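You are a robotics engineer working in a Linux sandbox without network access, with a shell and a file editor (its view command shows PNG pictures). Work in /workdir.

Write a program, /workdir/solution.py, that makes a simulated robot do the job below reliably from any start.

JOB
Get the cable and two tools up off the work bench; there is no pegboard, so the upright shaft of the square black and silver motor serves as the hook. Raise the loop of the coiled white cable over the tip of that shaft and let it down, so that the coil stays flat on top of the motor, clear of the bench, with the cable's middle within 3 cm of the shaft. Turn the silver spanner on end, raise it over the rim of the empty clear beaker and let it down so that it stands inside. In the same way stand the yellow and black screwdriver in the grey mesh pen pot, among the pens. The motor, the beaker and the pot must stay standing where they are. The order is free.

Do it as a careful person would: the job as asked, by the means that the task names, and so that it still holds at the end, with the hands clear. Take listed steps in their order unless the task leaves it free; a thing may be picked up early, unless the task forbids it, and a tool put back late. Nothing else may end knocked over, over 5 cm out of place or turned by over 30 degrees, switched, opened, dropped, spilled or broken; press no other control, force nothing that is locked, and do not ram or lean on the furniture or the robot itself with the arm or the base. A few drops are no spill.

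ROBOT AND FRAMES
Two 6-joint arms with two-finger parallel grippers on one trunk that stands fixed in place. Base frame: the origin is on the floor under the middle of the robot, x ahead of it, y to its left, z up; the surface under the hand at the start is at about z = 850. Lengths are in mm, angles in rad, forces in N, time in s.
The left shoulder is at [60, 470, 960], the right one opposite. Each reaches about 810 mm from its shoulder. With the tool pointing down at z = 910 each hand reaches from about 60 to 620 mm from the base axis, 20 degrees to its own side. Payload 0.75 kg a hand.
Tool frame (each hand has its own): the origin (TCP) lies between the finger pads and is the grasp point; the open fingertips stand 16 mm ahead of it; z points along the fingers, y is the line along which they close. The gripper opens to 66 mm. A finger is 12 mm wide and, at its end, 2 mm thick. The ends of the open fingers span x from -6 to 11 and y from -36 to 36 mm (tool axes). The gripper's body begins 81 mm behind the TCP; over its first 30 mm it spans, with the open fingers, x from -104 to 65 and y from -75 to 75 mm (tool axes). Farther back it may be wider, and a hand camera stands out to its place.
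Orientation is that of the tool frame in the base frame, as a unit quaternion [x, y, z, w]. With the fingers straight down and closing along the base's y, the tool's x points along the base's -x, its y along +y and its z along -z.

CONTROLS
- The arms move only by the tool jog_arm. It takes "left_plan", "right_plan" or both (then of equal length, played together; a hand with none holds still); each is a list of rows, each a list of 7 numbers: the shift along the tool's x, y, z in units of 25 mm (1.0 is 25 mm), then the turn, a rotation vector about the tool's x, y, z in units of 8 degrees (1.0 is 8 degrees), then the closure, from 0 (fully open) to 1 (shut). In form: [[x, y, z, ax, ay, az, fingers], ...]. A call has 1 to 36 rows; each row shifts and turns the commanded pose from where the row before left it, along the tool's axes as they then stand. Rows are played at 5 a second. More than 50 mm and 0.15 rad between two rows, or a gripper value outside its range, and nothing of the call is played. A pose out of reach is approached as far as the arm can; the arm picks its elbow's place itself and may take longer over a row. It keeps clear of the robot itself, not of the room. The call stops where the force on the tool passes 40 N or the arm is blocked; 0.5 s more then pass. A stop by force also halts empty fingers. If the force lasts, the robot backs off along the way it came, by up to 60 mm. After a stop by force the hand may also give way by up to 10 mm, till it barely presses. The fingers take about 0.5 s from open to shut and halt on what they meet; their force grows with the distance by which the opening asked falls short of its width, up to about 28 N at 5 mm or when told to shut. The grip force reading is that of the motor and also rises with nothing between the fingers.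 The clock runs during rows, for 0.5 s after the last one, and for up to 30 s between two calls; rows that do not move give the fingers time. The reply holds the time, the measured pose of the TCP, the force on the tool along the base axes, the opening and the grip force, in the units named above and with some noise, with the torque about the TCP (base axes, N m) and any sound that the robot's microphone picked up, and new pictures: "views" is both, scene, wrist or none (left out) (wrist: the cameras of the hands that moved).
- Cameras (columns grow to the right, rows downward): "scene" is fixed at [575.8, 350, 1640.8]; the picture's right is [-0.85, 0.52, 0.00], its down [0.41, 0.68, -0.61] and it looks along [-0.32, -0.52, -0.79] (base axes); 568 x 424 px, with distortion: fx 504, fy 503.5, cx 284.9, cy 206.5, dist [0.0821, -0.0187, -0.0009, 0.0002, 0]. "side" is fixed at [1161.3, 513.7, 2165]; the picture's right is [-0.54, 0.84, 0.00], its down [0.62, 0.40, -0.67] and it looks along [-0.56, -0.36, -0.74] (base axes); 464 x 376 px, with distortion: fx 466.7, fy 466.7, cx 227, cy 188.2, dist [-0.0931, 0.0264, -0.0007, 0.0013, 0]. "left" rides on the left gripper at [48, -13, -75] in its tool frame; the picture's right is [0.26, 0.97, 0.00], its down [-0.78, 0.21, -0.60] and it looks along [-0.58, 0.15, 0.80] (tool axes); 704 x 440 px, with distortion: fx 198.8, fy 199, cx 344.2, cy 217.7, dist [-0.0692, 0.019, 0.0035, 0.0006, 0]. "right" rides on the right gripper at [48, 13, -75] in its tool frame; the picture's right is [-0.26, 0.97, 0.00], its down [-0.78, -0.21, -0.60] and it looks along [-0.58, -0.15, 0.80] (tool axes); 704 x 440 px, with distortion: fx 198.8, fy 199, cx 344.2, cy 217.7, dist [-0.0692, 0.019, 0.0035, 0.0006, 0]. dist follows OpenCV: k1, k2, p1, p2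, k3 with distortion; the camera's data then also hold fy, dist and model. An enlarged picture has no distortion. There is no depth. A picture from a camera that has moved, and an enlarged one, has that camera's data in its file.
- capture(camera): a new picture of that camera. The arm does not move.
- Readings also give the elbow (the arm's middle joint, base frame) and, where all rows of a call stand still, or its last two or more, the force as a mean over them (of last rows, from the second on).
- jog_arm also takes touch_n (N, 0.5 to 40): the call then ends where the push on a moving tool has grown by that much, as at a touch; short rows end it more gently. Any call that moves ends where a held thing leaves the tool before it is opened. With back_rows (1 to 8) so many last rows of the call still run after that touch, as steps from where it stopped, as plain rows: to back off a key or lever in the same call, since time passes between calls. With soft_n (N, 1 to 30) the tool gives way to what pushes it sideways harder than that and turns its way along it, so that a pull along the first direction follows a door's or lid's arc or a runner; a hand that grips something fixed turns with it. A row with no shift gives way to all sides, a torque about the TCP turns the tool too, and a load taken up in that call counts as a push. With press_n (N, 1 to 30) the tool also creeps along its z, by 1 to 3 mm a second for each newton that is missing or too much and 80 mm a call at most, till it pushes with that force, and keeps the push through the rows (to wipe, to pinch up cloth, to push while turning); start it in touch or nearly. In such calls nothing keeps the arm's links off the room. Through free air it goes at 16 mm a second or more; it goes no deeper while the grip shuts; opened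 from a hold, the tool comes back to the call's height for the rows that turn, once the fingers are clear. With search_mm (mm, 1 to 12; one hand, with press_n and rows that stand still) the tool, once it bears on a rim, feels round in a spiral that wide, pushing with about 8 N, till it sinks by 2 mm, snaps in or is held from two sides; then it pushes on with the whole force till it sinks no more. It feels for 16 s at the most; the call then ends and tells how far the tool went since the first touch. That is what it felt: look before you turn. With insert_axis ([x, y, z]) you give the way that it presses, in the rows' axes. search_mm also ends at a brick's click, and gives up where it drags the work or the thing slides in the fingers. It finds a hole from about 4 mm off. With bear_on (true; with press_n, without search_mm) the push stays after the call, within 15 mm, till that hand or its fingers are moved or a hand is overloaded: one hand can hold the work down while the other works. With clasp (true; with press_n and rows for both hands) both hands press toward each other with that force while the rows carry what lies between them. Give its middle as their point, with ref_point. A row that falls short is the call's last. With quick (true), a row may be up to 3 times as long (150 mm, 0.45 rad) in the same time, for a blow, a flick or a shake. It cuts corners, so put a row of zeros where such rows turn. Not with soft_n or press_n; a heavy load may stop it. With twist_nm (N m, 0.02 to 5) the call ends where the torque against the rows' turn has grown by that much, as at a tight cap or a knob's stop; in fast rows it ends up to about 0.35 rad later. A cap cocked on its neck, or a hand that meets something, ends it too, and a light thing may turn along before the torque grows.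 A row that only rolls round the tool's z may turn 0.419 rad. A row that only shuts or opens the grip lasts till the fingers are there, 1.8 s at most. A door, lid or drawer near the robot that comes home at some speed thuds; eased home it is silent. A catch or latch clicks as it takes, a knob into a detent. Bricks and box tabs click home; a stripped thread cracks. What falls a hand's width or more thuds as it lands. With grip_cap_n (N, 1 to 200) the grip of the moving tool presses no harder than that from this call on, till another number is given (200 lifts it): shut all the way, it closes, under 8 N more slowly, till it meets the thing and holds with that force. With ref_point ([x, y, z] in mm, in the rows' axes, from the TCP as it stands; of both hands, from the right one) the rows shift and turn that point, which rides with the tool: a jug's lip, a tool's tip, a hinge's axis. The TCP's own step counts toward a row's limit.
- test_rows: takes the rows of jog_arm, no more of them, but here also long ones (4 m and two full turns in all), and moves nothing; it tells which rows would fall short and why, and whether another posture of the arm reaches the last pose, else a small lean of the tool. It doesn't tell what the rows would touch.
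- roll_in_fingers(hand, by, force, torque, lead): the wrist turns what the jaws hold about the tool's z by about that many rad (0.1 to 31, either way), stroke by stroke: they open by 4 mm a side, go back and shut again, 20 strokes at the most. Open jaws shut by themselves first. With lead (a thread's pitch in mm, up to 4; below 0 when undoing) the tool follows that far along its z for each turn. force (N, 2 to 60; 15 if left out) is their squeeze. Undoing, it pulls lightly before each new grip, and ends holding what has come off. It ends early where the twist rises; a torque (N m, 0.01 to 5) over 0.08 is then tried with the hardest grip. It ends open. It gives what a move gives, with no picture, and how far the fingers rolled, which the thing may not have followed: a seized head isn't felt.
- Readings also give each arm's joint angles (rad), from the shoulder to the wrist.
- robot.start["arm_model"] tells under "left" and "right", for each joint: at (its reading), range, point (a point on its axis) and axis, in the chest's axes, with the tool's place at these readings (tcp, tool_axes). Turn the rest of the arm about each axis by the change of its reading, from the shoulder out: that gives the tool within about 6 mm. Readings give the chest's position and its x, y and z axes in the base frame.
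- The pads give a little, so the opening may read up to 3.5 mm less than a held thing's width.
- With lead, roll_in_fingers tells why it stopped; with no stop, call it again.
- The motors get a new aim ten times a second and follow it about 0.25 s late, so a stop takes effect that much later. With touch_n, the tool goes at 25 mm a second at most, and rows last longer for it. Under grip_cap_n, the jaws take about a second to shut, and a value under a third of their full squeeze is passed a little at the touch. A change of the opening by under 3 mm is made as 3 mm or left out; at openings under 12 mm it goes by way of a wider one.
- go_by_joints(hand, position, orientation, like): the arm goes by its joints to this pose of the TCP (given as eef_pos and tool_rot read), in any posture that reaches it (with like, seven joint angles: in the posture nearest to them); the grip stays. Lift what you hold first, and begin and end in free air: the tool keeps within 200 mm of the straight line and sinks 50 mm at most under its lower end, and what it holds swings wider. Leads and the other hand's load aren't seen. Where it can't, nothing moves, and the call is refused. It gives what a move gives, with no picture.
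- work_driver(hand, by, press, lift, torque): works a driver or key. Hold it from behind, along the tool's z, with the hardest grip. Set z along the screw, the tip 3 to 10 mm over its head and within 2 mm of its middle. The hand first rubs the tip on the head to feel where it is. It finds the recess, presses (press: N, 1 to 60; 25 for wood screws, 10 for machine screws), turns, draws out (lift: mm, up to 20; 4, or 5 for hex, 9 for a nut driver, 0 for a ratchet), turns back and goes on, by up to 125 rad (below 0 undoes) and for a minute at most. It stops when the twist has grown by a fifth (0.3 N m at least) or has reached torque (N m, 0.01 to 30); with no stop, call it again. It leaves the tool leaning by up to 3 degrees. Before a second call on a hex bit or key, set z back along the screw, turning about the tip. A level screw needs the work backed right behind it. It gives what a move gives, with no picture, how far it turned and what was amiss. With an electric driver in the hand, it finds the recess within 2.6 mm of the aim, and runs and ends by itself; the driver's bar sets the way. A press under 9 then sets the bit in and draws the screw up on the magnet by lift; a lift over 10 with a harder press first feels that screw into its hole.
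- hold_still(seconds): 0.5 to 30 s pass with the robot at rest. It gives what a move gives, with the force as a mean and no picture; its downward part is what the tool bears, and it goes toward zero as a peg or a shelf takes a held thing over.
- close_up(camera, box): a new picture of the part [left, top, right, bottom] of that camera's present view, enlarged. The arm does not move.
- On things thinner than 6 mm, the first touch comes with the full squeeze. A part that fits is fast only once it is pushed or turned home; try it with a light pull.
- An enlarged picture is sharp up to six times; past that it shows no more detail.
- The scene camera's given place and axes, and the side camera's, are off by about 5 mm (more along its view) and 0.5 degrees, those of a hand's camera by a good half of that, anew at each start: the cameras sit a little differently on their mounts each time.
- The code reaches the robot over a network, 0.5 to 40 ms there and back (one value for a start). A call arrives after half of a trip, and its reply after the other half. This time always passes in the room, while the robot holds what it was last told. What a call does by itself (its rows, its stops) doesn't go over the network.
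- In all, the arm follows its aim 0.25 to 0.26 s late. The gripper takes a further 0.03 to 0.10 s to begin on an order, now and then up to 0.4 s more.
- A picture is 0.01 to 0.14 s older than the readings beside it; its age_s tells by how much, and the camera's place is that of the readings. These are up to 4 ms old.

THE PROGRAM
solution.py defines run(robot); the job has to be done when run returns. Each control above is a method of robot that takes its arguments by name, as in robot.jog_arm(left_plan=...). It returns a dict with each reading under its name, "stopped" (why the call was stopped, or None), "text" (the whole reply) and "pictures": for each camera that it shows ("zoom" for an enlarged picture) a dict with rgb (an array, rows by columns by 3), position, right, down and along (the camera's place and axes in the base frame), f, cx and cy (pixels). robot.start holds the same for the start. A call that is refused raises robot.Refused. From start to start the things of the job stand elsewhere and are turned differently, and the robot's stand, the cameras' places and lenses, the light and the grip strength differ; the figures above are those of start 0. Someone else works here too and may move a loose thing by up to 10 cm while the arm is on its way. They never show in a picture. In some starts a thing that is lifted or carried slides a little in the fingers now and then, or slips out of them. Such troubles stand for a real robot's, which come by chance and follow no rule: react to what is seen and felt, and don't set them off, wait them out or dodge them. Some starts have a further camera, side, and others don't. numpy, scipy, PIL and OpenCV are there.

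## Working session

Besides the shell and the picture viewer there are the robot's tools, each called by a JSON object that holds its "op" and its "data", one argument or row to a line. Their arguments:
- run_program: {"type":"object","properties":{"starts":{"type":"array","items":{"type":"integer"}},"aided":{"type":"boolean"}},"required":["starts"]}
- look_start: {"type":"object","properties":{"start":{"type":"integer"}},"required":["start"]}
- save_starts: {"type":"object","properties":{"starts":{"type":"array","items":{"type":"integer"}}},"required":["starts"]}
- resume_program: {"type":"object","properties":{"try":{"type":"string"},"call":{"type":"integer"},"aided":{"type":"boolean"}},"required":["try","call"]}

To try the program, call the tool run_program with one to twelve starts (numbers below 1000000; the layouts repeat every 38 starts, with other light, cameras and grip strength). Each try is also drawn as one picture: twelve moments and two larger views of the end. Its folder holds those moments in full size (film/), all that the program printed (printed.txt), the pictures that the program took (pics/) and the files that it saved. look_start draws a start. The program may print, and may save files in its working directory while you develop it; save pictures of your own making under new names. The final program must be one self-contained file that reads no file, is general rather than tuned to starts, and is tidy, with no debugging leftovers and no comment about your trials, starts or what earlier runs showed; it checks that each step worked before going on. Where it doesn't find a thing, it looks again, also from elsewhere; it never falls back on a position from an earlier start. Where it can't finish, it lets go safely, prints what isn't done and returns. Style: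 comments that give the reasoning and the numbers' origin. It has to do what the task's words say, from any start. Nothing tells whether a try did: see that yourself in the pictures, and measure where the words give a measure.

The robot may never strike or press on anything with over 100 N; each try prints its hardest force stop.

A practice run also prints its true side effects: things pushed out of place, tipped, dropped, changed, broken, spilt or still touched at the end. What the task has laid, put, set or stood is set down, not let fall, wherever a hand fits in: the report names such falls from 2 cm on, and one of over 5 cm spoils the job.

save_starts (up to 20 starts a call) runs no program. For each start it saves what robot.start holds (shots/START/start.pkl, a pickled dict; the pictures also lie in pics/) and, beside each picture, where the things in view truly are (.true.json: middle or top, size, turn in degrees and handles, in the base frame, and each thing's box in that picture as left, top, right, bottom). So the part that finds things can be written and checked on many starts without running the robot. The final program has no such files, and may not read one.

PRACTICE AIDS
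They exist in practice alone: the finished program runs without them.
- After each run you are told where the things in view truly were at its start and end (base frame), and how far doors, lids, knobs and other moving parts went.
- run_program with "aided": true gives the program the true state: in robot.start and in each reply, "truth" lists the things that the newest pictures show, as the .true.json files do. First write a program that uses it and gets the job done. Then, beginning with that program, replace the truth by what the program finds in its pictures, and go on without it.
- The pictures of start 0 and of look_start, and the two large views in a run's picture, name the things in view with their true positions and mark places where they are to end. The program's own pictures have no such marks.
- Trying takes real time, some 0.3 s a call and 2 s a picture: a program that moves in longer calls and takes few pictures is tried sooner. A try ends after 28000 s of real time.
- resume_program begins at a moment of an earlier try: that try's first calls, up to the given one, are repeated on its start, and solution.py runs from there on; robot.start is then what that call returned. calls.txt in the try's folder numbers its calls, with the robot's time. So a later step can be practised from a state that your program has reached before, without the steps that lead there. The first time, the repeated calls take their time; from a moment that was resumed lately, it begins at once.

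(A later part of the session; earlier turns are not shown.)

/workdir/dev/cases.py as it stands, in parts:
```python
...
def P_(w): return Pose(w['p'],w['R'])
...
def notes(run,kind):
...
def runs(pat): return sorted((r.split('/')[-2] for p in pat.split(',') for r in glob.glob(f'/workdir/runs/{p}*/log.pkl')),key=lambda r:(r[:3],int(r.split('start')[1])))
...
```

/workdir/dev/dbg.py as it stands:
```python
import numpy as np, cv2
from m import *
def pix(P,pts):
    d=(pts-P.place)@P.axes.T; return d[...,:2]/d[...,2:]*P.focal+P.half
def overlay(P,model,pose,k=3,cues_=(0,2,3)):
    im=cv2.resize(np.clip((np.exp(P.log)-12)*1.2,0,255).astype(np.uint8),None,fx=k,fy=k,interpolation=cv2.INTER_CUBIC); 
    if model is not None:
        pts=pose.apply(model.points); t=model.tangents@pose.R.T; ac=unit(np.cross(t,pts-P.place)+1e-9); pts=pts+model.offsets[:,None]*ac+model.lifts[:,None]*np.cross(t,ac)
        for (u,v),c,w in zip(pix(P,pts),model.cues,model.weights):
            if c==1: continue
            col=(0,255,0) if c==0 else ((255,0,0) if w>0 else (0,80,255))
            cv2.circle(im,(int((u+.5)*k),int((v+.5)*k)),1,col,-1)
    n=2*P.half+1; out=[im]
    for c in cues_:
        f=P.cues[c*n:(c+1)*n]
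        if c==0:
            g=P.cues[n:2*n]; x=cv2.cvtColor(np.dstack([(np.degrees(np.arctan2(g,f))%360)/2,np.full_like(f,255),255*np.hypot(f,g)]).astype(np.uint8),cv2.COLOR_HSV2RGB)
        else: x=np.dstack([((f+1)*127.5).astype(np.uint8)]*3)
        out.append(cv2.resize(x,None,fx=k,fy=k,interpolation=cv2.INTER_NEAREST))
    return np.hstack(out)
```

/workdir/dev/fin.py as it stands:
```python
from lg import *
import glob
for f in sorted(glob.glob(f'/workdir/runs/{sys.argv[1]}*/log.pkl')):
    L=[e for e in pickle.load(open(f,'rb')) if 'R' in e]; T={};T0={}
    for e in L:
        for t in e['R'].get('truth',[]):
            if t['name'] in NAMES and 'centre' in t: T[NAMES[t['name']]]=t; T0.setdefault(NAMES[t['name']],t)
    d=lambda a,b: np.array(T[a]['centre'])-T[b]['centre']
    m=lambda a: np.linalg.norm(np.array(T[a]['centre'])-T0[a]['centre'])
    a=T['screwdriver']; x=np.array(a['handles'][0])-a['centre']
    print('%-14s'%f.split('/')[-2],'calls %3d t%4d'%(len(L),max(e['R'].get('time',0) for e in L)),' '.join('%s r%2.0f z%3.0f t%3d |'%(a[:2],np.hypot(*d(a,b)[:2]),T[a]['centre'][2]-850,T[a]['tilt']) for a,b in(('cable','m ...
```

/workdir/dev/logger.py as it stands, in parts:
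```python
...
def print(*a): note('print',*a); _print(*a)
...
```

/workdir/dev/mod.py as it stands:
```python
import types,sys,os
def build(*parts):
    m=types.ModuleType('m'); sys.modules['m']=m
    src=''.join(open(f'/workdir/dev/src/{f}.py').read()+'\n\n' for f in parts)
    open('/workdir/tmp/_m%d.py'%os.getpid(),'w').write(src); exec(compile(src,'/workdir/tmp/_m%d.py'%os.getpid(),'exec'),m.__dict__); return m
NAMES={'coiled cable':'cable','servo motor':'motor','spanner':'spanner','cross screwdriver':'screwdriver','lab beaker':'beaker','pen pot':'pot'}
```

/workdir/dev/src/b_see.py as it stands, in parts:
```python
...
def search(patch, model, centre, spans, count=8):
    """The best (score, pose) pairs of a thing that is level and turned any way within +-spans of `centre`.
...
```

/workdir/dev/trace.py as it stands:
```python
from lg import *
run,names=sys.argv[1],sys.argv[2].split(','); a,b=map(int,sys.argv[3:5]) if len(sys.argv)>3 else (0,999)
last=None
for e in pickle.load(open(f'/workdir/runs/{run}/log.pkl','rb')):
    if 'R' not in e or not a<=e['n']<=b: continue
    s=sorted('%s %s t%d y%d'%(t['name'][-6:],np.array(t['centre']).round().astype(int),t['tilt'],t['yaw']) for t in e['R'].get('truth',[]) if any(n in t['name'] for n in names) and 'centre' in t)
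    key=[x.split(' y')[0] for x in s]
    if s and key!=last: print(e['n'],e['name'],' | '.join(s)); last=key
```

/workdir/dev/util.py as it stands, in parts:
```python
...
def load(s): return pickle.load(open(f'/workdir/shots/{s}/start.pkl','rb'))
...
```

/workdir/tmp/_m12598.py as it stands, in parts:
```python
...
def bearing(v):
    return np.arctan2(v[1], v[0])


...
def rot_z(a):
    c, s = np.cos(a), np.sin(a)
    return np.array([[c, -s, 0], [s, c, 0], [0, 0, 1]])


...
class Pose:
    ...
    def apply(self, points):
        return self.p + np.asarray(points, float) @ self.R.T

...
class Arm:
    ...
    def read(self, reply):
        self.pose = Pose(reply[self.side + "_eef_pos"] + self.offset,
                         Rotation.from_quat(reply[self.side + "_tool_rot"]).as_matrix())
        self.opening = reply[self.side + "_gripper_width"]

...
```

```bash
cd /workdir/dev; for r in 019 020 021 025 030; do python fin.py $r; done > ../tmp/fin.txt; python - <<'E'
import re
L=open('/workdir/tmp/fin.txt').read().splitlines()
print('cable r',sorted(int(re.search(r'ca r ?(\d+)',l)[1]) for l in L))
for k,n in enumerate(('motor','beaker','pot')): print(n,sorted(int(l.split('moved')[1].split()[k]) for l in L)[-14:])
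E
cat > cb.py <<'E'
from cases import *
np.set_printoptions(precision=0,suppress=True)
for run in runs(sys.argv[1]):
    notes(run,'x'); N=pickle.load(open(f'/workdir/tmp/notes_{run}.pkl','rb'))
    N=[c for c in N if c['w'][0] in('sight','lowered','in place') and c['w'][1]=='cable']
    k=[i for i,c in enumerate(N) if c['w'][0]=='in place']
    if not k: continue
    end=N[k[0]]; S=N[:k[0]]; low=[c for c in S if c['w'][0]=='lowered']; last=S[-1]; hov=[c for c in S if c['w'][0]=='sight' and not c['w'][9]][-1]
    def rel(c):
        t=c['T']['cable']; R=rot_z(np.radians(t['yaw'])); return (R.T@(np.array(t['centre'])-c['T']['motor']['centre']))[:2]
    s=''
    if last['w'][0]=='sight':
        w=last['w']; seen=P_(w[6]); s='seen %s (%d cam, %.2f/%.2f)'%((seen.R.T@(seen.apply((21.5,0,0))-w[7]['p'])*1)[:2] if 0 else (rot_z(bearing(seen.R[:,0])).T@(seen.apply((21.5,0,0))-w[7]['p']))[:2],w[4],w[2],w[3])
    print(run,'lowerings',[round(c['w'][2]) for c in low],'hover cams',hov['w'][4],'true down',rel(low[-1]),'end',rel(end),s)
E
python cb.py 019,020,021,025,030
```

```text
cable r [1, 3, 4, 4, 6, 7, 7, 7, 8, 8, 8, 8, 8, 8, 9, 9, 9, 10, 10, 10, 10, 10, 10, 11, 11, 11, 11, 11, 11, 11, 11, 11, 12, 12, 12, 12, 12, 12, 13, 13, 13, 13, 13, 14, 15, 15, 15, 16, 21, 26]
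motor [0, 0, 1, 1, 1, 1, 1, 1, 1, 2, 2, 3, 3, 71]
beaker [1, 1, 1, 1, 1, 1, 1, 1, 1, 1, 1, 1, 11, 74]
pot [0, 0, 1, 1, 1, 1, 3, 3, 3, 3, 4, 4, 5, 24]
019_start1 lowerings [1] hover cams 2 true down [11.  2.] end [11.  2.] seen [11.  1.] (2 cam, 1.17/1.56)
019_start2 lowerings [13] hover cams 2 true down [16. -0.] end [15. -1.] seen [16.  1.] (2 cam, 1.28/1.72)
019_start3 lowerings [4] hover cams 2 true down [11.  1.] end [11.  1.] seen [13.  1.] (2 cam, 1.02/1.56)
019_start8 lowerings [-1] hover cams 2 true down [12. -1.] end [11. -2.] seen [14.  2.] (2 cam, 1.32/1.61)
019_start9 lowerings [-4] hover cams 1 true down [ 5. -3.] end [ 7. -3.] seen [ 9. -2.] (1 cam, 0.64/0.83)
019_start14 lowerings [1] hover cams 2 true down [ 6. -1.] end [ 7. -1.] seen [9. 1.] (2 cam, 1.48/1.72)
019_start18 lowerings [9] hover cams 1 true down [10. -4.] end [11. -3.] seen [17. -1.] (1 cam, 0.66/0.78)
019_start21 lowerings [6] hover cams 2 true down [ 9. -2.] end [10. -2.] seen [8. 1.] (2 cam, 1.26/1.61)
019_start24 lowerings [-2] hover cams 2 true down [10.  1.] end [10. -2.] seen [13.  2.] (2 cam, 1.29/1.61)
019_start27 lowerings [6] hover cams 2 true down [ 8. -3.] end [ 8. -2.] seen [10. -2.] (2 cam, 1.35/1.72)
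020_start5 lowerings [-3] hover cams 1 true down [ 6. -2.] end [ 5. -3.] seen [ 9. -4.] (1 cam, 0.76/0.83)
020_start10 lowerings [6, -3] hover cams 1 true down [ 9. -8.] end [ 9. -6.] 
020_start12 lowerings [2] hover cams 1 true down [ 7. -1.] end [ 8. -1.] seen [11. -1.] (1 cam, 0.73/0.94)
020_start18 lowerings [-1] hover cams 1 true down [ 9. -2.] end [ 8. -2.] seen [14. -6.] (1 cam, 0.55/0.67)
020_start22 lowerings [4] hover cams 1 true down [6. 1.] end [6. 0.] seen [10. -0.] (1 cam, 0.70/0.83)
020_start26 lowerings [-3] hover cams 1 true down [ 0. -6.] end [ 1. -7.] seen [ 5. -5.] (1 cam, 0.67/0.83)
020_start30 lowerings [21, 5] hover cams 1 true down [-2. -1.] end [-1. -0.] seen [5. 1.] (1 cam, 0.74/0.83)
020_start32 lowerings [3] hover cams 1 true down [12.  2.] end [12.  1.] seen [12. -1.] (1 cam, 0.74/0.89)
020_start34 lowerings [-2] hover cams 1 true down [ 7. -5.] end [ 7. -5.] 
020_start36 lowerings [1] hover cams 1 true down [ 7. -1.] end [ 9. -2.] seen [14.  1.] (1 cam, 0.72/0.89)
021_start3 lowerings [5] hover cams 2 true down [12.  2.] end [13.  1.] seen [16.  2.] (2 cam, 0.89/1.39)
021_start6 lowerings [3] hover cams 2 true down [12. -2.] end [12. -4.] seen [15. -2.] (2 cam, 1.25/1.72)
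021_start7 lowerings [-2] hover cams 2 true down [10. -2.] end [10. -2.] seen [12. -1.] (2 cam, 1.35/1.67)
021_start11 lowerings [-7] hover cams 1 true down [8. 1.] end [8. 1.] seen [13.  3.] (1 cam, 0.59/0.83)
021_start13 lowerings [6] hover cams 2 true down [10. -3.] end [ 9. -3.] seen [11. -3.] (1 cam, 0.72/0.83)
021_start22 lowerings [5] hover cams 2 true down [10. -1.] end [10. -1.] seen [13. -0.] (2 cam, 0.82/1.22)
021_start26 lowerings [-3] hover cams 1 true down [ 2. -4.] end [ 1. -3.] seen [ 6. -5.] (1 cam, 0.66/0.89)
021_start30 lowerings [5] hover cams 2 true down [10. -3.] end [11. -2.] seen [12. -1.] (2 cam, 1.20/1.44)
021_start33 lowerings [7] hover cams 1 true down [13. -5.] end [14. -6.] seen [16. -2.] (1 cam, 0.72/0.94)
021_start34 lowerings [0] hover cams 2 true down [12. -3.] end [12. -3.] seen [17. -4.] (2 cam, 1.23/1.39)
025_start114 lowerings [14] hover cams 2 true down [13. -1.] end [13. -1.] seen [14. -2.] (2 cam, 1.05/1.50)
025_start122 lowerings [5] hover cams 2 true down [11. -0.] end [11. -2.] seen [15.  2.] (2 cam, 1.34/1.56)
025_start132 lowerings [1] hover cams 2 true down [7. 4.] end [7. 4.] seen [10.  7.] (2 cam, 1.40/1.89)
025_start135 lowerings [2] hover cams 2 true down [12. -2.] end [11. -4.] seen [14.  3.] (2 cam, 0.95/1.67)
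025_start138 lowerings [-2] hover cams 1 true down [11.  9.] end [12.  9.] seen [14.  3.] (1 cam, 0.68/0.89)
025_start141 lowerings [4] hover cams 2 true down [12. -0.] end [12. -0.] seen [14.  3.] (2 cam, 1.27/1.50)
025_start145 lowerings [14] hover cams 2 true down [12.  1.] end [12. -0.] seen [ 9. -3.] (2 cam, 1.24/1.78)
025_start146 lowerings [-1] hover cams 1 true down [  9. -15.] end [  9. -14.] seen [ 14. -12.] (1 cam, 0.51/0.61)
025_start150 lowerings [7] hover cams 2 true down [14.  0.] end [14. -1.] seen [15. -1.] (2 cam, 1.37/1.72)
025_start151 lowerings [1] hover cams 1 true down [ 4. -1.] end [4. 0.] seen [6. 2.] (2 cam, 0.89/1.61)
030_start138 lowerings [-4] hover cams 1 true down [22. -0.] end [21. -0.] 
030_start200 lowerings [1] hover cams 2 true down [10. -4.] end [10. -4.] seen [14. -2.] (2 cam, 1.18/1.67)
030_start218 lowerings [0] hover cams 2 true down [11. -5.] end [11. -5.] 
030_start225 lowerings [3] hover cams 1 true down [11. -3.] end [11. -4.] seen [12. -1.] (1 cam, 0.76/0.94)
030_start228 lowerings [3] hover cams 2 true down [12. -6.] end [12. -6.] seen [13. -5.] (2 cam, 1.42/1.67)
030_start243 lowerings [1] hover cams 1 true down [9. 2.] end [9. 2.] seen [15.  0.] (1 cam, 0.78/0.83)
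030_start251 lowerings [1] hover cams 2 true down [10. -3.] end [10. -2.] seen [13.  1.] (2 cam, 1.19/1.89)
030_start260 lowerings [7] hover cams 1 true down [ 9. -1.] end [10. -1.] seen [16. -2.] (1 cam, 0.69/0.72)
030_start271 lowerings [12] hover cams 1 true down [23. -4.] end [25. -4.] seen [18. -0.] (2 cam, 0.65/1.00)
030_start272 lowerings [7] hover cams 2 true down [11. -5.] end [11. -4.] seen [11. -5.] (2 cam, 1.03/1.50)
```

```bash
cd /workdir/dev; python lg.py 030_start243 0 260 q | cut -c1-200 | grep -v "in place\|hover\|hand " ; python trace.py 030_start243 spanner,cable 0 200 | cut -c1-150
```

```text
     # lookout cable True <378 -129 856 az-89 el0> [[0.91 <377 -129 856 az-91 el0>] [0.77 <373 -129 856 az-86 el0>] [0.72 <383 -129 856 az-98 el0>]] P <392 -202 1025 az-79 el-24>  TRUE [ 374 -152  857
     # down cable 1.54 <408 -127 867 az-78 el-24> <409 -126 869 az-79 el-24>  TRUE [ 374 -152  857] -90
     # shut cable 11.60 <407 -126 867 az-79 el-24>  TRUE [ 375 -151  857] -90
     # sight cable 0.56 0.83 1 <556 -170 979 az-135 el0> <563 -170 979 az-136 el-1> <548 -174 850 az20 el0> [P] False <578 -191 990 az-125 el-24>  TRUE [ 542 -188  975] -133
     # lowered cable 0.65 <577 -190 940 az-122 el-22> <579 -189 940 az-122 el-23>  TRUE [ 535 -187  928] -132
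     # sight cable 0.78 0.83 1 <557 -169 926 az-135 el-1> <553 -169 926 az-133 el3> <548 -174 850 az20 el0> [P] True <579 -190 940 az-122 el-23>  TRUE [ 535 -187  928] -132
     # lookout spanner True <300 -188 854 az-86 el0> [[0.72 <291 -193 854 az-86 el0>] [0.54 <294 -186 854 az-82 el0>] [0.41 <292 -205 854 az91 el0>]] P <302 -220 1025 az93 el10>  TRUE [ 296 -190  854]
     # down spanner -0.23 <302 -231 867 az92 el9> <302 -230 866 az92 el9>  TRUE [ 296 -190  854] 94
     # shut spanner 11.90 <299 -227 867 az92 el10>  TRUE [ 291 -190  854] 94
     # print Setback: the right arm was stopped in row 7 (right hand): the held thing left the tool; the commanded pose is now the measured one. 
     # lookout spanner True <290 -193 854 az-87 el0> [[0.69 <279 -196 854 az-86 el0>] [0.43 <278 -189 854 az-90 el0>] [0.37 <280 -211 854 az90 el0>]] P <294 -254 1030 az94 el20>  TRUE [ 286 -195  854]
     # down spanner -1.05 <293 -238 867 az93 el20> <293 -237 866 az93 el20>  TRUE [ 286 -195  854] 94
     # shut spanner 11.80 <291 -238 867 az93 el20>  TRUE [ 279 -194  854] 94
     # print Setback: the right arm was stopped in row 11 (right hand): the held thing left the tool; the commanded pose is now the measured one. 
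     # lookout spanner True <310 -295 854 az-77 el0> [[0.82 <308 -300 854 az100 el0>] [0.79 <310 -312 854 az100 el0>] [0.68 <314 -330 854 az100 el0>]] P <296 -235 1025 az-77 el20>  TRUE [ 306 -302  86
     # down spanner -0.96 <301 -248 866 az-79 el29> <301 -247 865 az-80 el30>  TRUE [ 306 -302  862] 102
     # down spanner 0.40 <301 -248 866 az-80 el29> <305 -244 867 az-80 el28>  TRUE [ 306 -302  862] 102
     # down spanner -0.20 <301 -248 866 az-80 el29> <303 -248 866 az-80 el29>  TRUE [ 306 -302  862] 102
     # shut spanner 3.60 <301 -249 866 az-79 el29>  TRUE [ 308 -302  862] 101
     # print Setback: the right arm was stopped in row 9 (right hand): the held thing left the tool; the commanded pose is now the measured one. 
     # lookout screwdriver True <423 261 865 az166 el0> [[0.99 <422 262 865 az165 el0>] [0.85 <418 259 865 az161 el0>] [0.53 <434 252 865 az-24 el0>]] P <425 260 1026 az166 el0>  TRUE [416 258 865] 16
     # down screwdriver 0.10 <491 242 866 az164 el0> <493 243 866 az164 el0>  TRUE [416 258 865] 168
     # shut screwdriver 30.20 <489 244 866 az164 el0>  TRUE [416 259 865] 169
     # sight screwdriver 1.19 1.53 2 <458 -42 1116 az24 el-68> <454 -37 1115 az32 el-71> <493 -43 850 az114 el0> [P P] False <435 -54 1182 az35 el-66>  TRUE [ 452  -35 1111] 38
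     # lowered screwdriver 3.10 <456 -48 1017 az28 el-64> <458 -46 1020 az25 el-63>  TRUE [483 -28 951] 26
     # sight screwdriver 0.55 0.76 1 <482 -33 951 az21 el-68> <485 -29 951 az23 el-69> <493 -43 850 az114 el0> [P] True <458 -46 1017 az25 el-63>  TRUE [483 -28 951] 26
     # lookout spanner True <310 -290 854 az104 el0> [[0.65 <307 -291 854 az100 el0>] [0.59 <309 -304 854 az100 el0>] [0.54 <303 -273 854 az-79 el0>]] P <303 -263 1025 az-75 el9>  TRUE [ 305 -294  862
     # down spanner -0.23 <302 -247 867 az-80 el9> <302 -245 866 az-79 el9>  TRUE [ 305 -294  862] 102
     # down spanner 0.40 <303 -247 867 az-80 el9> <307 -244 867 az-80 el8>  TRUE [ 305 -294  862] 102
     # down spanner -0.10 <303 -247 867 az-80 el9> <303 -247 867 az-80 el9>  TRUE [ 305 -294  862] 102
     # print Setback: the spanner is not between the fingers. 
     # lookout spanner True <310 -291 854 az104 el0> [[0.77 <306 -287 854 az100 el0>] [0.76 <309 -303 854 az100 el0>] [0.69 <303 -271 854 az100 el0>]] P <294 -230 1026 az-75 el19>  TRUE [ 305 -294  86
     # down spanner -0.55 <301 -246 867 az-79 el20> <301 -244 866 az-79 el20>  TRUE [ 305 -294  862] 102
     # shut spanner 3.60 <302 -245 867 az-79 el20>  TRUE [ 308 -293  862] 102
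     # sight spanner 0.69 0.75 1 <400 -353 1070 az89 el76> <403 -354 1053 az72 el72> <398 -375 850 az0 el0> [P] False <400 -347 1116 az-90 el-56>  TRUE [ 399 -361 1066] 110
     # sight spanner 0.63 0.75 1 <398 -362 1069 az93 el75> <396 -363 1069 az96 el72> <398 -375 850 az0 el0> [P] False <388 -358 1132 az-78 el-57>  TRUE [ 394 -370 1083] 161
     # lowered spanner -12.24 <393 -361 1003 az-81 el-60> <394 -359 990 az-80 el-61>  TRUE [ 398 -368  941] -167
     # sight spanner 0.61 0.96 1 <405 -344 939 az91 el76> <408 -340 924 az80 el76> <398 -375 850 az0 el0> [P] True <399 -344 1003 az-80 el-61>  TRUE [ 398 -368  941] -167
     # print The cable is in its place at the motor. 
     # print The spanner is in its place at the beaker. 
     # print The screwdriver is in its place at the pot. 
0 start  cable [ 374 -152  857] t0 y-90 | panner [ 296 -190  854] t1 y94
21 jog_arm  cable [ 375 -151  857] t0 y-90 | panner [ 296 -190  854] t1 y94
22 jog_arm  cable [ 374 -153  966] t2 y-90 | panner [ 296 -190  854] t1 y94
23 jog_arm  cable [ 539 -186  988] t4 y-133 | panner [ 296 -190  854] t1 y94
24 jog_arm  cable [ 541 -187  977] t3 y-133 | panner [ 296 -190  854] t1 y94
25 close_up  cable [ 542 -188  976] t3 y-133 | panner [ 296 -190  854] t1 y94
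26 close_up  cable [ 542 -188  975] t3 y-133 | panner [ 296 -190  854] t1 y94
27 jog_arm  cable [ 534 -188  958] t4 y-132 | panner [ 296 -190  854] t1 y94
28 jog_arm  cable [ 534 -188  966] t5 y-132 | panner [ 296 -190  854] t1 y94
29 jog_arm  cable [ 534 -187  929] t5 y-132 | panner [ 296 -190  854] t1 y94
30 jog_arm  cable [ 535 -187  928] t2 y-132 | panner [ 296 -190  854] t1 y94
34 jog_arm  cable [ 535 -187  927] t0 y-132 | panner [ 296 -190  854] t1 y94
60 jog_arm  cable [ 535 -187  927] t0 y-132 | panner [ 291 -190  854] t1 y94
61 jog_arm  cable [ 535 -187  927] t0 y-132 | panner [ 286 -195  854] t1 y94
83 jog_arm  cable [ 535 -187  927] t0 y-132 | panner [ 279 -194  854] t1 y94
84 jog_arm  cable [ 535 -187  927] t0 y-132 | panner [ 277 -197  970] t2 y95
85 jog_arm  cable [ 535 -187  927] t0 y-132 | panner [ 306 -302  862] t90 y102
120 jog_arm  cable [ 535 -187  927] t0 y-132 | panner [ 308 -302  862] t91 y101
121 jog_arm  cable [ 535 -187  927] t0 y-132 | panner [ 305 -294  862] t90 y102
```

```bash
cd /workdir/dev; wc -l src/*; grep -n "resting" src/*.py | head -40
```

```text
  234 src/a_geom.py
  440 src/b_see.py
  143 src/c_arm.py
  326 src/d_plan.py
  529 src/e_job.py
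 1672 total
src/b_see.py:402:def find_held(patches, name, tool, held, resting):
src/b_see.py:406:    searched widely. Pivoting costs score, and more so once the tool is `resting` and half hidden in its pot.
src/b_see.py:408:    model = (STOOD if resting and name == "screwdriver" else RAISED)[name]
src/b_see.py:409:    doubt = 0.8 if resting else 0.2
src/b_see.py:410:    height = 6 * (len(patches) > 1 and not resting)
src/c_arm.py:129:        Friction hides a light touch in the force reading, so resting is told by the hand's not sinking any more.
src/e_job.py:347:    def sight(self, load, resting):
src/e_job.py:350:        `resting` tells that the thing has been let down, so that its height is known. False if either is not seen.
src/e_job.py:355:        if name in LENGTH and not resting and not self.sight_hand(load, trusted):
src/e_job.py:365:            score, seen = find_held(patches, name, arm.pose, load.held if resting else load.grip, resting)
src/e_job.py:367:            height = 20 * (len(patches) > 1 and not resting)
src/e_job.py:370:        note("sight", name, score, visible, len(patches), load.pose, seen, self.things[target], patches, resting, arm.pose)
src/e_job.py:375:        elif resting and seen.R[:, 0] @ load.pose.R[:, 0] > np.cos(0.2):
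```

```bash
cd /workdir/dev; cat src/e_job.py
```

```text
# ----------------------------------------------------------------------------------------------------------------------
# The job
# ----------------------------------------------------------------------------------------------------------------------

# Scores from which a match is believed. Each lies between what the thing itself scores in such a picture and what the
# clutter does; faint things (glass, mesh) score lower than bold ones.
SURE = {"motor": 0.6, "cable": 0.6, "pot": 0.42, "screwdriver": 0.72, "spanner": 0.52, "spanner on edge": 0.74,
        "beaker": 0.36}  # in a fixed camera
EXPECTED = 0.12  # so much less will do at the very place where the thing was seen last
LENIENCE = (0, 0.05, 0.1, 0.15)  # and so much less after each hunt in vain, since the light may be making it faint
SURE_NEAR = {"cable": 0.62, "spanner": 0.42, "spanner on edge": 0.5, "screwdriver": 0.62}  # in a hand's camera
SURE_HAND = 0.3  # the hand's silhouette
SURE_HELD = {"cable": 0.45, "spanner": 0.5, "screwdriver": 0.5}  # a thing in the hand
SURE_PLACED, LIKELY_PLACED = 0.65, 0.4  # a thing in its place
SURE_STANDING = {"motor": 0.35, "beaker": 0.24, "pot": 0.3}  # a target that is partly covered by its thing

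# The openings that mean a good grip: the coil's wall, the spanner's shank (across its faces or its edges, but not at a
# flared end) and the handle, each with an allowance for the pads' give.
HELD_WIDTH = {"cable": (6, 16), "spanner": (2, 15.2), "screwdriver": (22, 38)}

AREA_MIDDLE, AREA_SPANS = np.array([420.0, 0.0, BENCH]), (216, 576)  # the part of the bench that the hands reach
NEARBY = (110, 110)  # someone may move a thing by up to 100 mm
EASIEST_FIRST = ("motor", "cable", "pot", "screwdriver", "spanner", "beaker")  # bold things give the cameras' skew
ORDER = ("cable", "spanner", "screwdriver")  # what ends tallest comes last, so that it is in nothing's way
ATTEMPTS = 9  # for each thing, three at a time
def note(*words): pass


def discs(centre, *sizes):
    """Points on level circles about `centre`, each given as (radius, height)."""
    return np.array([centre + radius * level(a) + height * UP
                     for radius, height in sizes for a in np.arange(12) * np.pi / 6])


class Camera:
    """A fixed camera. Its mounting error makes it see a thing a little off the agreed place: that is its skew there."""

    def __init__(self, robot, name):
        self.robot, self.name = robot, name
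        self.whole = View(robot.start["pictures"][name])
        self.skews = {}
        self.backdrops = {}  # for each thing, the box round its target and how that looked before the thing came

    def skew(self, name=None):
        return self.skews.get(name, np.median(list(self.skews.values()) or [np.zeros(3)], 0))

    def frame(self, points):
        """The box of the picture that holds these points, or None if next to nothing of it is in view."""
        pixels = self.whole.project(points + self.skew())
        pixels = np.clip(pixels[pixels[:, 0] > OFF_PICTURE], 0, self.whole.size).astype(int)
        if len(pixels) > 1 and np.ptp(pixels, axis=0).min() > 20:
            return [*pixels.min(0).tolist(), *pixels.max(0).tolist()]
        return None

    def picture(self, box=None):
        if box:
            return self.robot.close_up(camera=self.name, box=box)["pictures"]["zoom"]
        return self.robot.capture(camera=self.name)["pictures"][self.name]


@dataclass
class Load:
    """A thing that fingers have been closed on."""
    name: str
    arm: Arm
    origin: Pose  # where the hand was at the grip
    offset: np.ndarray  # the arm's correction there
    grip: Pose  # how the thing sat in the hand at the grip
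    held: Pose  # how it sat at the latest sight
    ray: np.ndarray = None  # the line along which that sight leaves its place open, scaled to a rise of 1
    returns: int = 0  # how often putting it back has been begun

    @property
    def pose(self):
        return self.arm.pose @ self.held


class Job:
    def __init__(self, robot):
        self.robot = robot
        self.arms = [Arm(robot, side) for side in ("left", "right")]
        self.cameras = [Camera(robot, name) for name in ("scene", "side") if name in robot.start["pictures"]]
        self.eyes = [camera.whole.place for camera in self.cameras]
        self.things = {}  # the latest known pose of each thing
        self.looks = {name: name for name in EASIEST_FIRST}  # the model that it matched
        self.misses = dict.fromkeys(EASIEST_FIRST, 0)  # how often it has been hunted in vain
        self.placed = set()
        self.load = None
        self.tried = {name: [] for name in TARGET}

    # Finding the things

    def view(self, camera, picture, target=None, shown=None, erased=()):
        """A fixed camera's picture with the arms masked, but for the one that is to be `shown`."""
        hidden = [solid + camera.skew(target) for arm in self.arms if arm is not shown for solid in arm.solids()]
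        return View(picture, hidden, erased)

    def wrist_patch(self, arm, centre, radius):
        """A new picture from a hand's camera, with the fingers masked."""
        picture = self.robot.capture(camera=arm.side)["pictures"][arm.side]
        view = View({**picture, "position": picture["position"] + arm.offset}, arm.solids()[:4])
        return Patch(view, centre, radius)

    def sure(self, name, look):
        return SURE[look] - LENIENCE[min(self.misses[name], len(LENIENCE) - 1)]

    def candidates(self, name, look, patches, centre, spans):
        """Places where a thing may be, as (support, look, whether it is the old place, each camera's sighting).

        Whatever one camera finds is put to all of them: one that has a clear view and sees nothing there counts
        against it, one whose view is blocked does not.
        """
        model, sure = MODELS[look], self.sure(name, look)
        known = self.things.get(name) if look == self.looks[name] else None
        guesses = [known] if known else []
        centre = np.array([*centre[:2], BENCH + REST.get(name, 0)])
        for camera, patch in patches.items():
            found = search(patch, model, centre + camera.skew(name), spans)[:2]
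            guesses += [pose.shifted(-camera.skew(name)) for score, pose in found if score > sure - 0.05]
        for guess in guesses:
            support, sightings = EXPECTED * (guess is known), {}
            for camera, patch in patches.items():
                # Each camera is off by 5 mm and half a degree, so two may differ by 45 mm till their skew is known.
                window = 8 if guess is known and name in camera.skews else 25 if camera.skews else 45
                twist = (0, 0, 0.1 if model.period else 0)
                score, pose = fit([patch], model, guess.shifted(camera.skew(name)), (window, window, 0), twist)
                visible = share(patch, model, pose)
                note("locate", name, camera.name, guess is known, score, visible, pose, look)
                support += score - sure * visible
                if score > (max(visible, 0.4) * (sure - EXPECTED) if guess is known else sure):
                    sightings[camera] = pose
            if sightings:
                yield support, look, guess is known, sightings

    def locate(self, name, patches, centre, spans, refine=True):
        """Look for a thing and note its pose. Without `refine`, a thing that has not moved keeps its noted pose."""
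        looks = [name, "spanner on edge"] if name == "spanner" and self.tried[name] else [name]
        options = [option for look in looks for option in self.candidates(name, look, patches, centre, spans)]
        if not options:
            return False
        _, self.looks[name], unmoved, sightings = max(options, key=lambda option: option[0])
        if refine or not unmoved:
            place = np.mean([pose.p - camera.skew(name) for camera, pose in sightings.items()], 0)
            self.things[name] = Pose(place, next(iter(sightings.values())).R)
            for camera, pose in sightings.items():
                camera.skews[name] = pose.p - place
        return True

    def survey(self, pictures=None):
        """Look for all things that are not done with, first near their old places, and return those that are seen."""
        patches = {}
        for camera in self.cameras:
            view = self.view(camera, pictures[camera.name] if pictures else camera.picture())
            patches[camera] = Patch(view, AREA_MIDDLE + 40 * UP, 700)
        finished = [*self.placed, *(TARGET[name] for name in self.placed)]
        return [name for name in EASIEST_FIRST if name not in finished
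                and ((name in self.things and self.locate(name, patches, self.things[name].p, NEARBY))
                     or self.locate(name, patches, AREA_MIDDLE, AREA_SPANS))]

    def hunt(self, name):
        """Look again for a thing that the survey missed: in enlarged pictures, then with each hand's camera."""
        spans = (216, 216)  # a third of the area, and some overlap
        for y in (0, -350, 350):
            spot = AREA_MIDDLE + (0, y, 0)
            patches = {}
            for camera in self.cameras:
                picture = camera.picture(camera.frame(discs(spot, (300, 0))))
                patches[camera] = Patch(self.view(camera, picture), spot, 400)
            if self.locate(name, patches, spot, spans):
                return
        for arm, y in itertools.product(self.arms, (60, 330)):
            spot = np.array([400, np.sign(arm.shoulder[1]) * y, BENCH + REST.get(name, 0)])
            self.travel(arm, lookout(arm, pointing(bearing(spot - arm.shoulder), 0.5), spot))
            if name in self.survey():  # the parked arm may have hidden it
                self.park()
                return
            found = search(self.wrist_patch(arm, spot, 400), MODELS[self.looks[name]], spot, spans)
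            self.park()
            if found and found[0][0] > self.sure(name, self.looks[name]):
                self.things[name] = found[0][1]
                return
        self.misses[name] += 1
        raise Setback(f"the {name} is nowhere to be seen")

    def surroundings(self, name):
        """The middle and outline of the space in which a thing gets placed, wide enough for its target being moved."""
        top = HOVER[name] + LENGTH.get(name, MOTOR_H) + 25
        centre = self.things[TARGET[name]].p
        return centre + top / 3 * UP, discs(centre, (150, 0), (160, 95), (110, top))

    def near_target(self, name, view, earlier=None):
        return Patch(view, self.surroundings(name)[0], 280, earlier)

    def take_backdrops(self, name):
        """Take enlarged pictures round the target: to locate it closely, and to tell later what is NEW there.

        The thing itself is erased from them, or the place that it leaves would look like it.
        """
        target, patches = TARGET[name], {}
        for camera in self.cameras:
            balls = load_balls(name, self.things[name].shifted(camera.skew(name)))
            ghost = [discs(ball[:3], (ball[3] + 12, 0), (ball[3], ball[3])) for ball in balls]
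            box = camera.frame(self.surroundings(name)[1])
            picture = camera.picture(box)
            camera.backdrops[name] = box, self.view(camera, picture, erased=ghost)
            patches[camera] = self.near_target(name, self.view(camera, picture))
        if not self.locate(target, patches, self.things[target].p, NEARBY):
            raise Setback(f"a closer look does not show the {target}")

    def changes(self, camera, name, picture, shown=None):
        """A picture set against its backdrop, with the camera shifted so that it sees the target at the noted place."""
        target = TARGET[name]
        patch = self.near_target(name, self.view(camera, picture, target, shown), camera.backdrops[name][1])
        patch.place = patch.place - camera.skew(target)
        return patch

    # Getting about

    def room(self, arm, *without):
        stood = [TARGET[name] for name in self.placed if name in LENGTH]
        return Room(self.things, stood, self.arms, arm, without)

    def travel(self, arm, goal):
        opening = max(arm.opening, OPEN * (1 - arm.closure))
        if self.load and self.load.arm is arm:
            name, held = self.load.name, self.load.held
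            droops = (0, 0.45, 0.9) if name in LENGTH else (0,)  # a tool may pivot in the fingers on the way
            swayed = np.concatenate([load_balls(name, pivoted(name, held, droop)) for droop in droops])
            arm.glide(self.room(arm, name).way(goal, opening, load_balls(name, held), swayed), CARRY_SPEED)
        else:
            arm.glide(self.room(arm).way(goal, opening), FREE_SPEED)
        arm.settle(goal)

    @staticmethod
    def rise(arm, height):
        if height - arm.pose.p[2] > 15:
            arm.glide([raised(arm, arm.pose, height - arm.pose.p[2])], NEAR_SPEED)

    def park(self):
        """Take both hands out of the way. A correction holds only for the posture it was made in, so it is dropped."""
        for arm in self.arms:
            if np.linalg.norm(arm.pose.p - arm.offset - arm.parked.p) > 40:
                self.rise(arm, ABOVE_ALL)
                self.travel(arm, arm.parked.shifted(arm.offset))
            arm.correct(-arm.offset)

    # Picking up

    def aim_by_wrist(self, arm, name):
        """Correct the arm by where its camera sees the thing. False if the thing is gone or shows better elsewhere."""
        look, guess = self.looks[name], self.things[name]
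        patch = self.wrist_patch(arm, guess.p, 220)
        score, seen = fit([patch], MODELS[look], guess, (24, 24, 0), (0, 0, 0.3))
        elsewhere, _ = fit([patch], MODELS[look], guess, (100, 100, 0), (0, 0, 0.3), 4.0)
        note("hover", name, score, share(patch, MODELS[look], seen), guess, seen, patch, arm.pose, elsewhere)
        # This close, the fingers hide and shade part of the thing, so less is asked of the match.
        if elsewhere > score + 0.08 or score < 0.75 * SURE_NEAR[look] * max(share(patch, MODELS[look], seen), 0.4):
            return False
        arm.correct(guess.p - seen.p)
        self.things[name] = Pose(guess.p, seen.R)
        return True

    def approach(self, name):
        """Bring a hand to 50 mm above its grip on the thing, and return the arm and the grip."""
        def choose(arms, habit):
            return best_grasp([self.room(arm, name) for arm in arms], self.eyes, name, self.things[name],
                              self.things[TARGET[name]], self.tried[name], habit)

        arm, grip = choose(self.arms, 0.0)
        arm.closure = 1 - GRIP_OPENING[name] / OPEN
        self.travel(arm, lookout(arm, (self.things[name] @ grip).R, self.things[name].p))

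        # Things may have been moved meanwhile. If the fixed cameras still see this one, any difference in the hand's
        # picture is the arm's error; if not, that picture is searched more widely and taken at its word.
        confirmed = name in self.survey()
        guess, look = self.things[name], self.looks[name]
        patch = self.wrist_patch(arm, guess.p, 280)
        found = search(patch, MODELS[look], guess.p, (45, 45) if confirmed else (130, 130))
        note("lookout", name, confirmed, guess, found[:3], patch, arm.pose)
        if not found or found[0][0] < SURE_NEAR[look]:
            raise Setback(f"the hand's camera does not find the {name}")
        seen = found[0][1]
        self.things[name] = Pose(guess.p if confirmed else seen.p, seen.R)
        arm, grip = choose([arm], 1.0)
        arm.correct(self.things[name].p - seen.p)
        hover = (self.things[name] @ grip).shifted(50 * UP)
        self.travel(arm, raised(arm, hover, 70))
        arm.move(hover)
        if not self.aim_by_wrist(arm, name):
            raise Setback(f"the {name} is no longer under the hand")
        return arm, grip

    def straddle(self, arm, name, grip):
        """Set the open fingertips on the bench to either side of the thing, within 8 mm of the grip."""
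        # The bench is met within about 7 mm of where it is expected. Twice that too high, the fingers are on a thing;
        # lower than that, they are past the bench's edge and go back to the bench's height.
        for _ in range(3):
            tool = self.things[name] @ grip
            arm.move(tool.shifted(20 * UP))
            short = arm.lower(tool, overshoot=9)
            note("down", name, short, tool, arm.pose)
            if short > 14:
                raise Setback(f"the fingers met something above the {name}")
            if short > -9:
                arm.correct(-short * UP)
            else:
                self.rise(arm, tool.p[2] + 30)
                arm.move(tool.shifted(3 * UP))
            if not self.aim_by_wrist(arm, name):
                break
            if flat_distance((self.things[name] @ grip).p, arm.pose.p) < 8:
                return
            self.rise(arm, tool.p[2] + 20)
        raise Setback(f"the {name} is not between the fingers")

    def pick(self, name):
        arm, grip = self.approach(name)
        self.tried[name].append((arm.side, grip))
        self.straddle(arm, name, grip)
        held = in_hand(name, grip)
        self.load = load = Load(name, arm, arm.pose, arm.offset, held, held)
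        arm.shut()
        note("shut", name, arm.opening, arm.pose)
        if not HELD_WIDTH[name][0] < arm.opening < HELD_WIDTH[name][1]:
            arm.release(GRIP_OPENING[name])
            raise Setback(f"the fingers did not close well on the {name}")
        if name == "spanner" and arm.opening < 8:  # so thin a grip is on its faces: it stands on edge in the fingers
            load.grip = load.held = held @ Pose(8 * UP, turn((np.pi / 2, 0, 0)))

    # Putting in place

    def sight_hand(self, load, pictures):
        """Correct the arm by its hand's silhouette, which leaves only the slip to be found from the slender tool."""
        arm = load.arm
        fingers = arm.pose.apply(arm.shape(arm.opening)[0])
        patches = [self.changes(camera, load.name, picture, arm) for camera, picture in pictures.items()]
        patches = [patch for patch in patches if patch.share(fingers) > 0.5]
        if not patches:
            return False
        score, astray = find_hand(patches, arm.pose.p, arm.solids(), 16 * (len(patches) > 1))
        note("hand", load.name, score, astray, len(patches), patches, False, arm.pose)
        if score < SURE_HAND:
            return False
        arm.correct(astray)
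        return True

    def sight(self, load, resting):
        """Find the held thing and its target in the same pictures, so that the cameras' errors cancel.

        `resting` tells that the thing has been let down, so that its height is known. False if either is not seen.
        """
        name, arm, target, model = load.name, load.arm, TARGET[load.name], RAISED[load.name]
        pictures = {camera: camera.picture(camera.backdrops[name][0]) for camera in self.cameras}
        trusted = {camera: picture for camera, picture in pictures.items() if target in camera.skews}
        if name in LENGTH and not resting and not self.sight_hand(load, trusted):
            return False
        plain = {camera: self.near_target(name, self.view(camera, picture)) for camera, picture in pictures.items()}
        if not self.locate(target, plain, self.things[target].p, NEARBY, refine=False):
            return False
        patches = [self.changes(camera, name, picture) for camera, picture in trusted.items()]
        patches = [patch for patch in patches if share(patch, model, load.pose) > 0.4]
        if not patches:
            return False
        if name in LENGTH:
            score, seen = find_held(patches, name, arm.pose, load.held if resting else load.grip, resting)
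        else:
            height = 20 * (len(patches) > 1 and not resting)
            score, seen = fit(patches, model, load.pose, (32, 32, height), (0.18, 0.18, 0.3), 4.0)
        visible = sum(share(patch, model, seen) for patch in patches)
        note("sight", name, score, visible, len(patches), load.pose, seen, self.things[target], patches, resting, arm.pose)
        if score < SURE_HELD[name] * max(visible, 0.4):
            return False
        if name == "cable":
            arm.correct(((seen @ load.held.inverse()).p - arm.pose.p) * (1, 1, 0))
        elif resting and seen.R[:, 0] @ load.pose.R[:, 0] > np.cos(0.2):
            return True  # half hidden, a tool shows only a gross slip better than the sight from above did
        load.held = arm.pose.inverse() @ seen
        ray = UP if len(patches) > 1 else patches[0].place - seen.p
        load.ray = ray / ray[2]
        return True

    def well_placed(self, load, placing):
        """Whether a thing that rests in the fingers will be right once they open."""
        target = self.things[TARGET[load.name]].p
        if load.name == "cable":
            # The shaft is inside the coil's 24 mm, and the middle within the task's 30 mm, with 6 and 8 mm for error.
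            middle = load.pose.apply((RING_TO_MIDDLE, 0, 0))
            return flat_distance(load.pose.p, target) < 18 and flat_distance(middle, target) < 22
        # The tip has passed inside the rim, and the screwdriver's is well over toward the wall that it leans away from.
        tip, top = load.pose.apply(tool_ends(load.name, load.held))
        entered = flat_distance(tip + (RIM_H - FLOOR) * placing.slope, target) < 28
        behind = (target - tip) @ unit((top - tip) * (1, 1, 0))
        return entered and (load.name == "spanner" or behind > 14)

    def place(self, load):
        """Carry the thing over its target, sight and correct till it needs no more, let it down, check, and let go."""
        name, arm = load.name, load.arm
        shun, aimed = [], False
        self.rise(arm, arm.pose.p[2] + 130)
        arm.correct(-arm.offset)
        for _ in range(10):
            if not arm.holds():
                raise Setback(f"the {name} slipped out of the fingers")
            # A sight holds for the posture that it was made in, so after one the wrist should stay as it is.
            placing = best_placing(self.room(arm, name), self.eyes, name, load.held, self.things[TARGET[name]],
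                                   arm.pose, habit=3.0 if aimed else 0.15, shun=shun)
            if placing is None:
                raise Setback(f"the hand cannot bring the {name} to its place as it holds it")
            near = (flat_distance(arm.pose.p, placing.above.p) < 15
                    and np.linalg.norm(turn_between(arm.pose.R, placing.above.R)) < 0.14)
            self.travel(arm, placing.above)
            if not (aimed and near):
                aimed = self.sight(load, False)
                if not aimed:
                    shun.append(placing.above.R)  # show it to the cameras from another side
                continue
            short = arm.lower(placing.down, placing.slope)
            note("lowered", name, short, placing.down, arm.pose)
            # The touch gives the true height, and so the place along the line of sight. Stopping much too high, the
            # coil has met the shaft (24 mm), or a tool the rim or a pen.
            if short < (16 if name == "cable" else 30):
                arm.correct(-short * load.ray)
                self.sight(load, True)
                if arm.holds() and short > -OVERSHOOT and self.well_placed(load, placing):
                    self.let_go(load, placing)
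                    return
            elif name in LENGTH and abs(RIM_H - FLOOR - short) < 25:
                arm.correct((RIM_H - FLOOR - short) * load.ray)
            arm.glide([arm.pose.shifted(max(placing.above.p[2] - arm.pose.p[2], 20) * placing.slope)], NEAR_SPEED)
            aimed = False
        raise Setback(f"the {name} could not be brought into place")

    def let_go(self, load, placing):
        arm = load.arm
        self.things[load.name] = load.pose
        self.placed.add(load.name)
        arm.release(LET_GO[load.name])
        arm.glide([arm.pose.shifted(pose.p - placing.down.p) for pose in (placing.eased, placing.away)], EASE_SPEED)
        self.rise(arm, arm.pose.p[2] + 90)

    def put_back(self, load):
        """After a setback, lay what is still held down where it came from, or failing that where the hand is."""
        arm, name = load.arm, load.name
        if not arm.holds():
            # What left the fingers over its target may be in it. The review will tell.
            if flat_distance(load.pose.p, self.things[TARGET[name]].p) < 50 and load.pose.p[2] > BENCH + 50:
                self.placed.add(name)
            return
        load.returns += 1
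        if load.returns <= 3:
            turned = np.linalg.norm(turn_between(arm.pose.R, load.origin.R)) > 0.3
            if turned or flat_distance(arm.pose.p, load.origin.p) > 40:
                self.rise(arm, BENCH + 80 + HOVER[name] * (1 + (name != "cable")))  # first out of its target
                self.travel(arm, raised(arm, load.origin, 130))
            arm.correct(load.offset - arm.offset)
            arm.move(load.origin.shifted(40 * UP))
            arm.lower(load.origin)
        elif load.returns == 4:
            arm.lower(arm.pose.shifted((load.origin.p - arm.pose.p) * UP))
        arm.release(GRIP_OPENING[name])

    # Checking

    def likeness_in_place(self, camera, name):
        """How well a new picture shows the thing as the task wants it; 0 unless its target stands where it stood."""
        target = TARGET[name]
        foot, picture = self.things[target].p, camera.picture(camera.backdrops[name][0])
        plain = self.near_target(name, self.view(camera, picture))
        standing = search(plain, MODELS[target], foot + camera.skew(target), (40, 40))
        if not standing or standing[0][0] < SURE_STANDING[target]:
            return 0
        patch = self.changes(camera, name, picture)
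        if name in LENGTH:
            return find_stood(patch, name, foot + FLOOR * UP)
        found = search(patch, RAISED[name], foot + (MOTOR_H + REST[name]) * UP, (24, 24))
        if found and flat_distance(found[0][1].apply((RING_TO_MIDDLE, 0, 0)), foot) < 30:  # the task's 3 cm
            return found[0][0]
        return 0

    def review(self):
        """With the hands parked, check all that was placed. A doubtful thing counts unless it shows on the bench."""
        for name in sorted(self.placed):
            score = max(self.likeness_in_place(camera, name) for camera in self.cameras)
            note("in place", name, score)
            if score < SURE_PLACED:
                self.placed.remove(name)
                pose = self.things.pop(name)
                if score > LIKELY_PLACED and name not in self.survey():
                    self.placed.add(name)
                    self.things[name] = pose

    def attempt(self, name):
        seen = self.survey()
        for wanted in (name, TARGET[name]):
            if wanted not in seen:
                self.hunt(wanted)
        self.take_backdrops(name)
        self.pick(name)
        self.place(self.load)

    def do(self):
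        self.survey(self.robot.start["pictures"])
        attempts = dict.fromkeys(ORDER, 0)
        # Each round first leaves the hands empty and parked, so that the job ends that way whatever is left undone.
        # There are twice as many rounds as attempts, since that clearing up can meet with a setback too.
        for _ in range(2 * len(ORDER) * ATTEMPTS):
            try:
                if self.load:
                    self.put_back(self.load)
                    self.load = None
                self.park()
                self.review()
                left = [name for name in ORDER if name not in self.placed and attempts[name] < ATTEMPTS]
                if not left:
                    break
                name = min(left, key=lambda name: attempts[name] // 3)  # a hard thing may be easier with others gone
                attempts[name] += 1
                self.attempt(name)
            except Exception as trouble:  # a refused call or an unreadable picture must not leave a thing in the air
                print(f"Setback: {trouble}.")
        for name, target in TARGET.items():
            if name in self.placed:
                print(f"The {name} is in its place at the {target}.")
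            else:
                print(f"Not done: the {name} is not in its place at the {target}.")


def run(robot):
    Job(robot).do()
```

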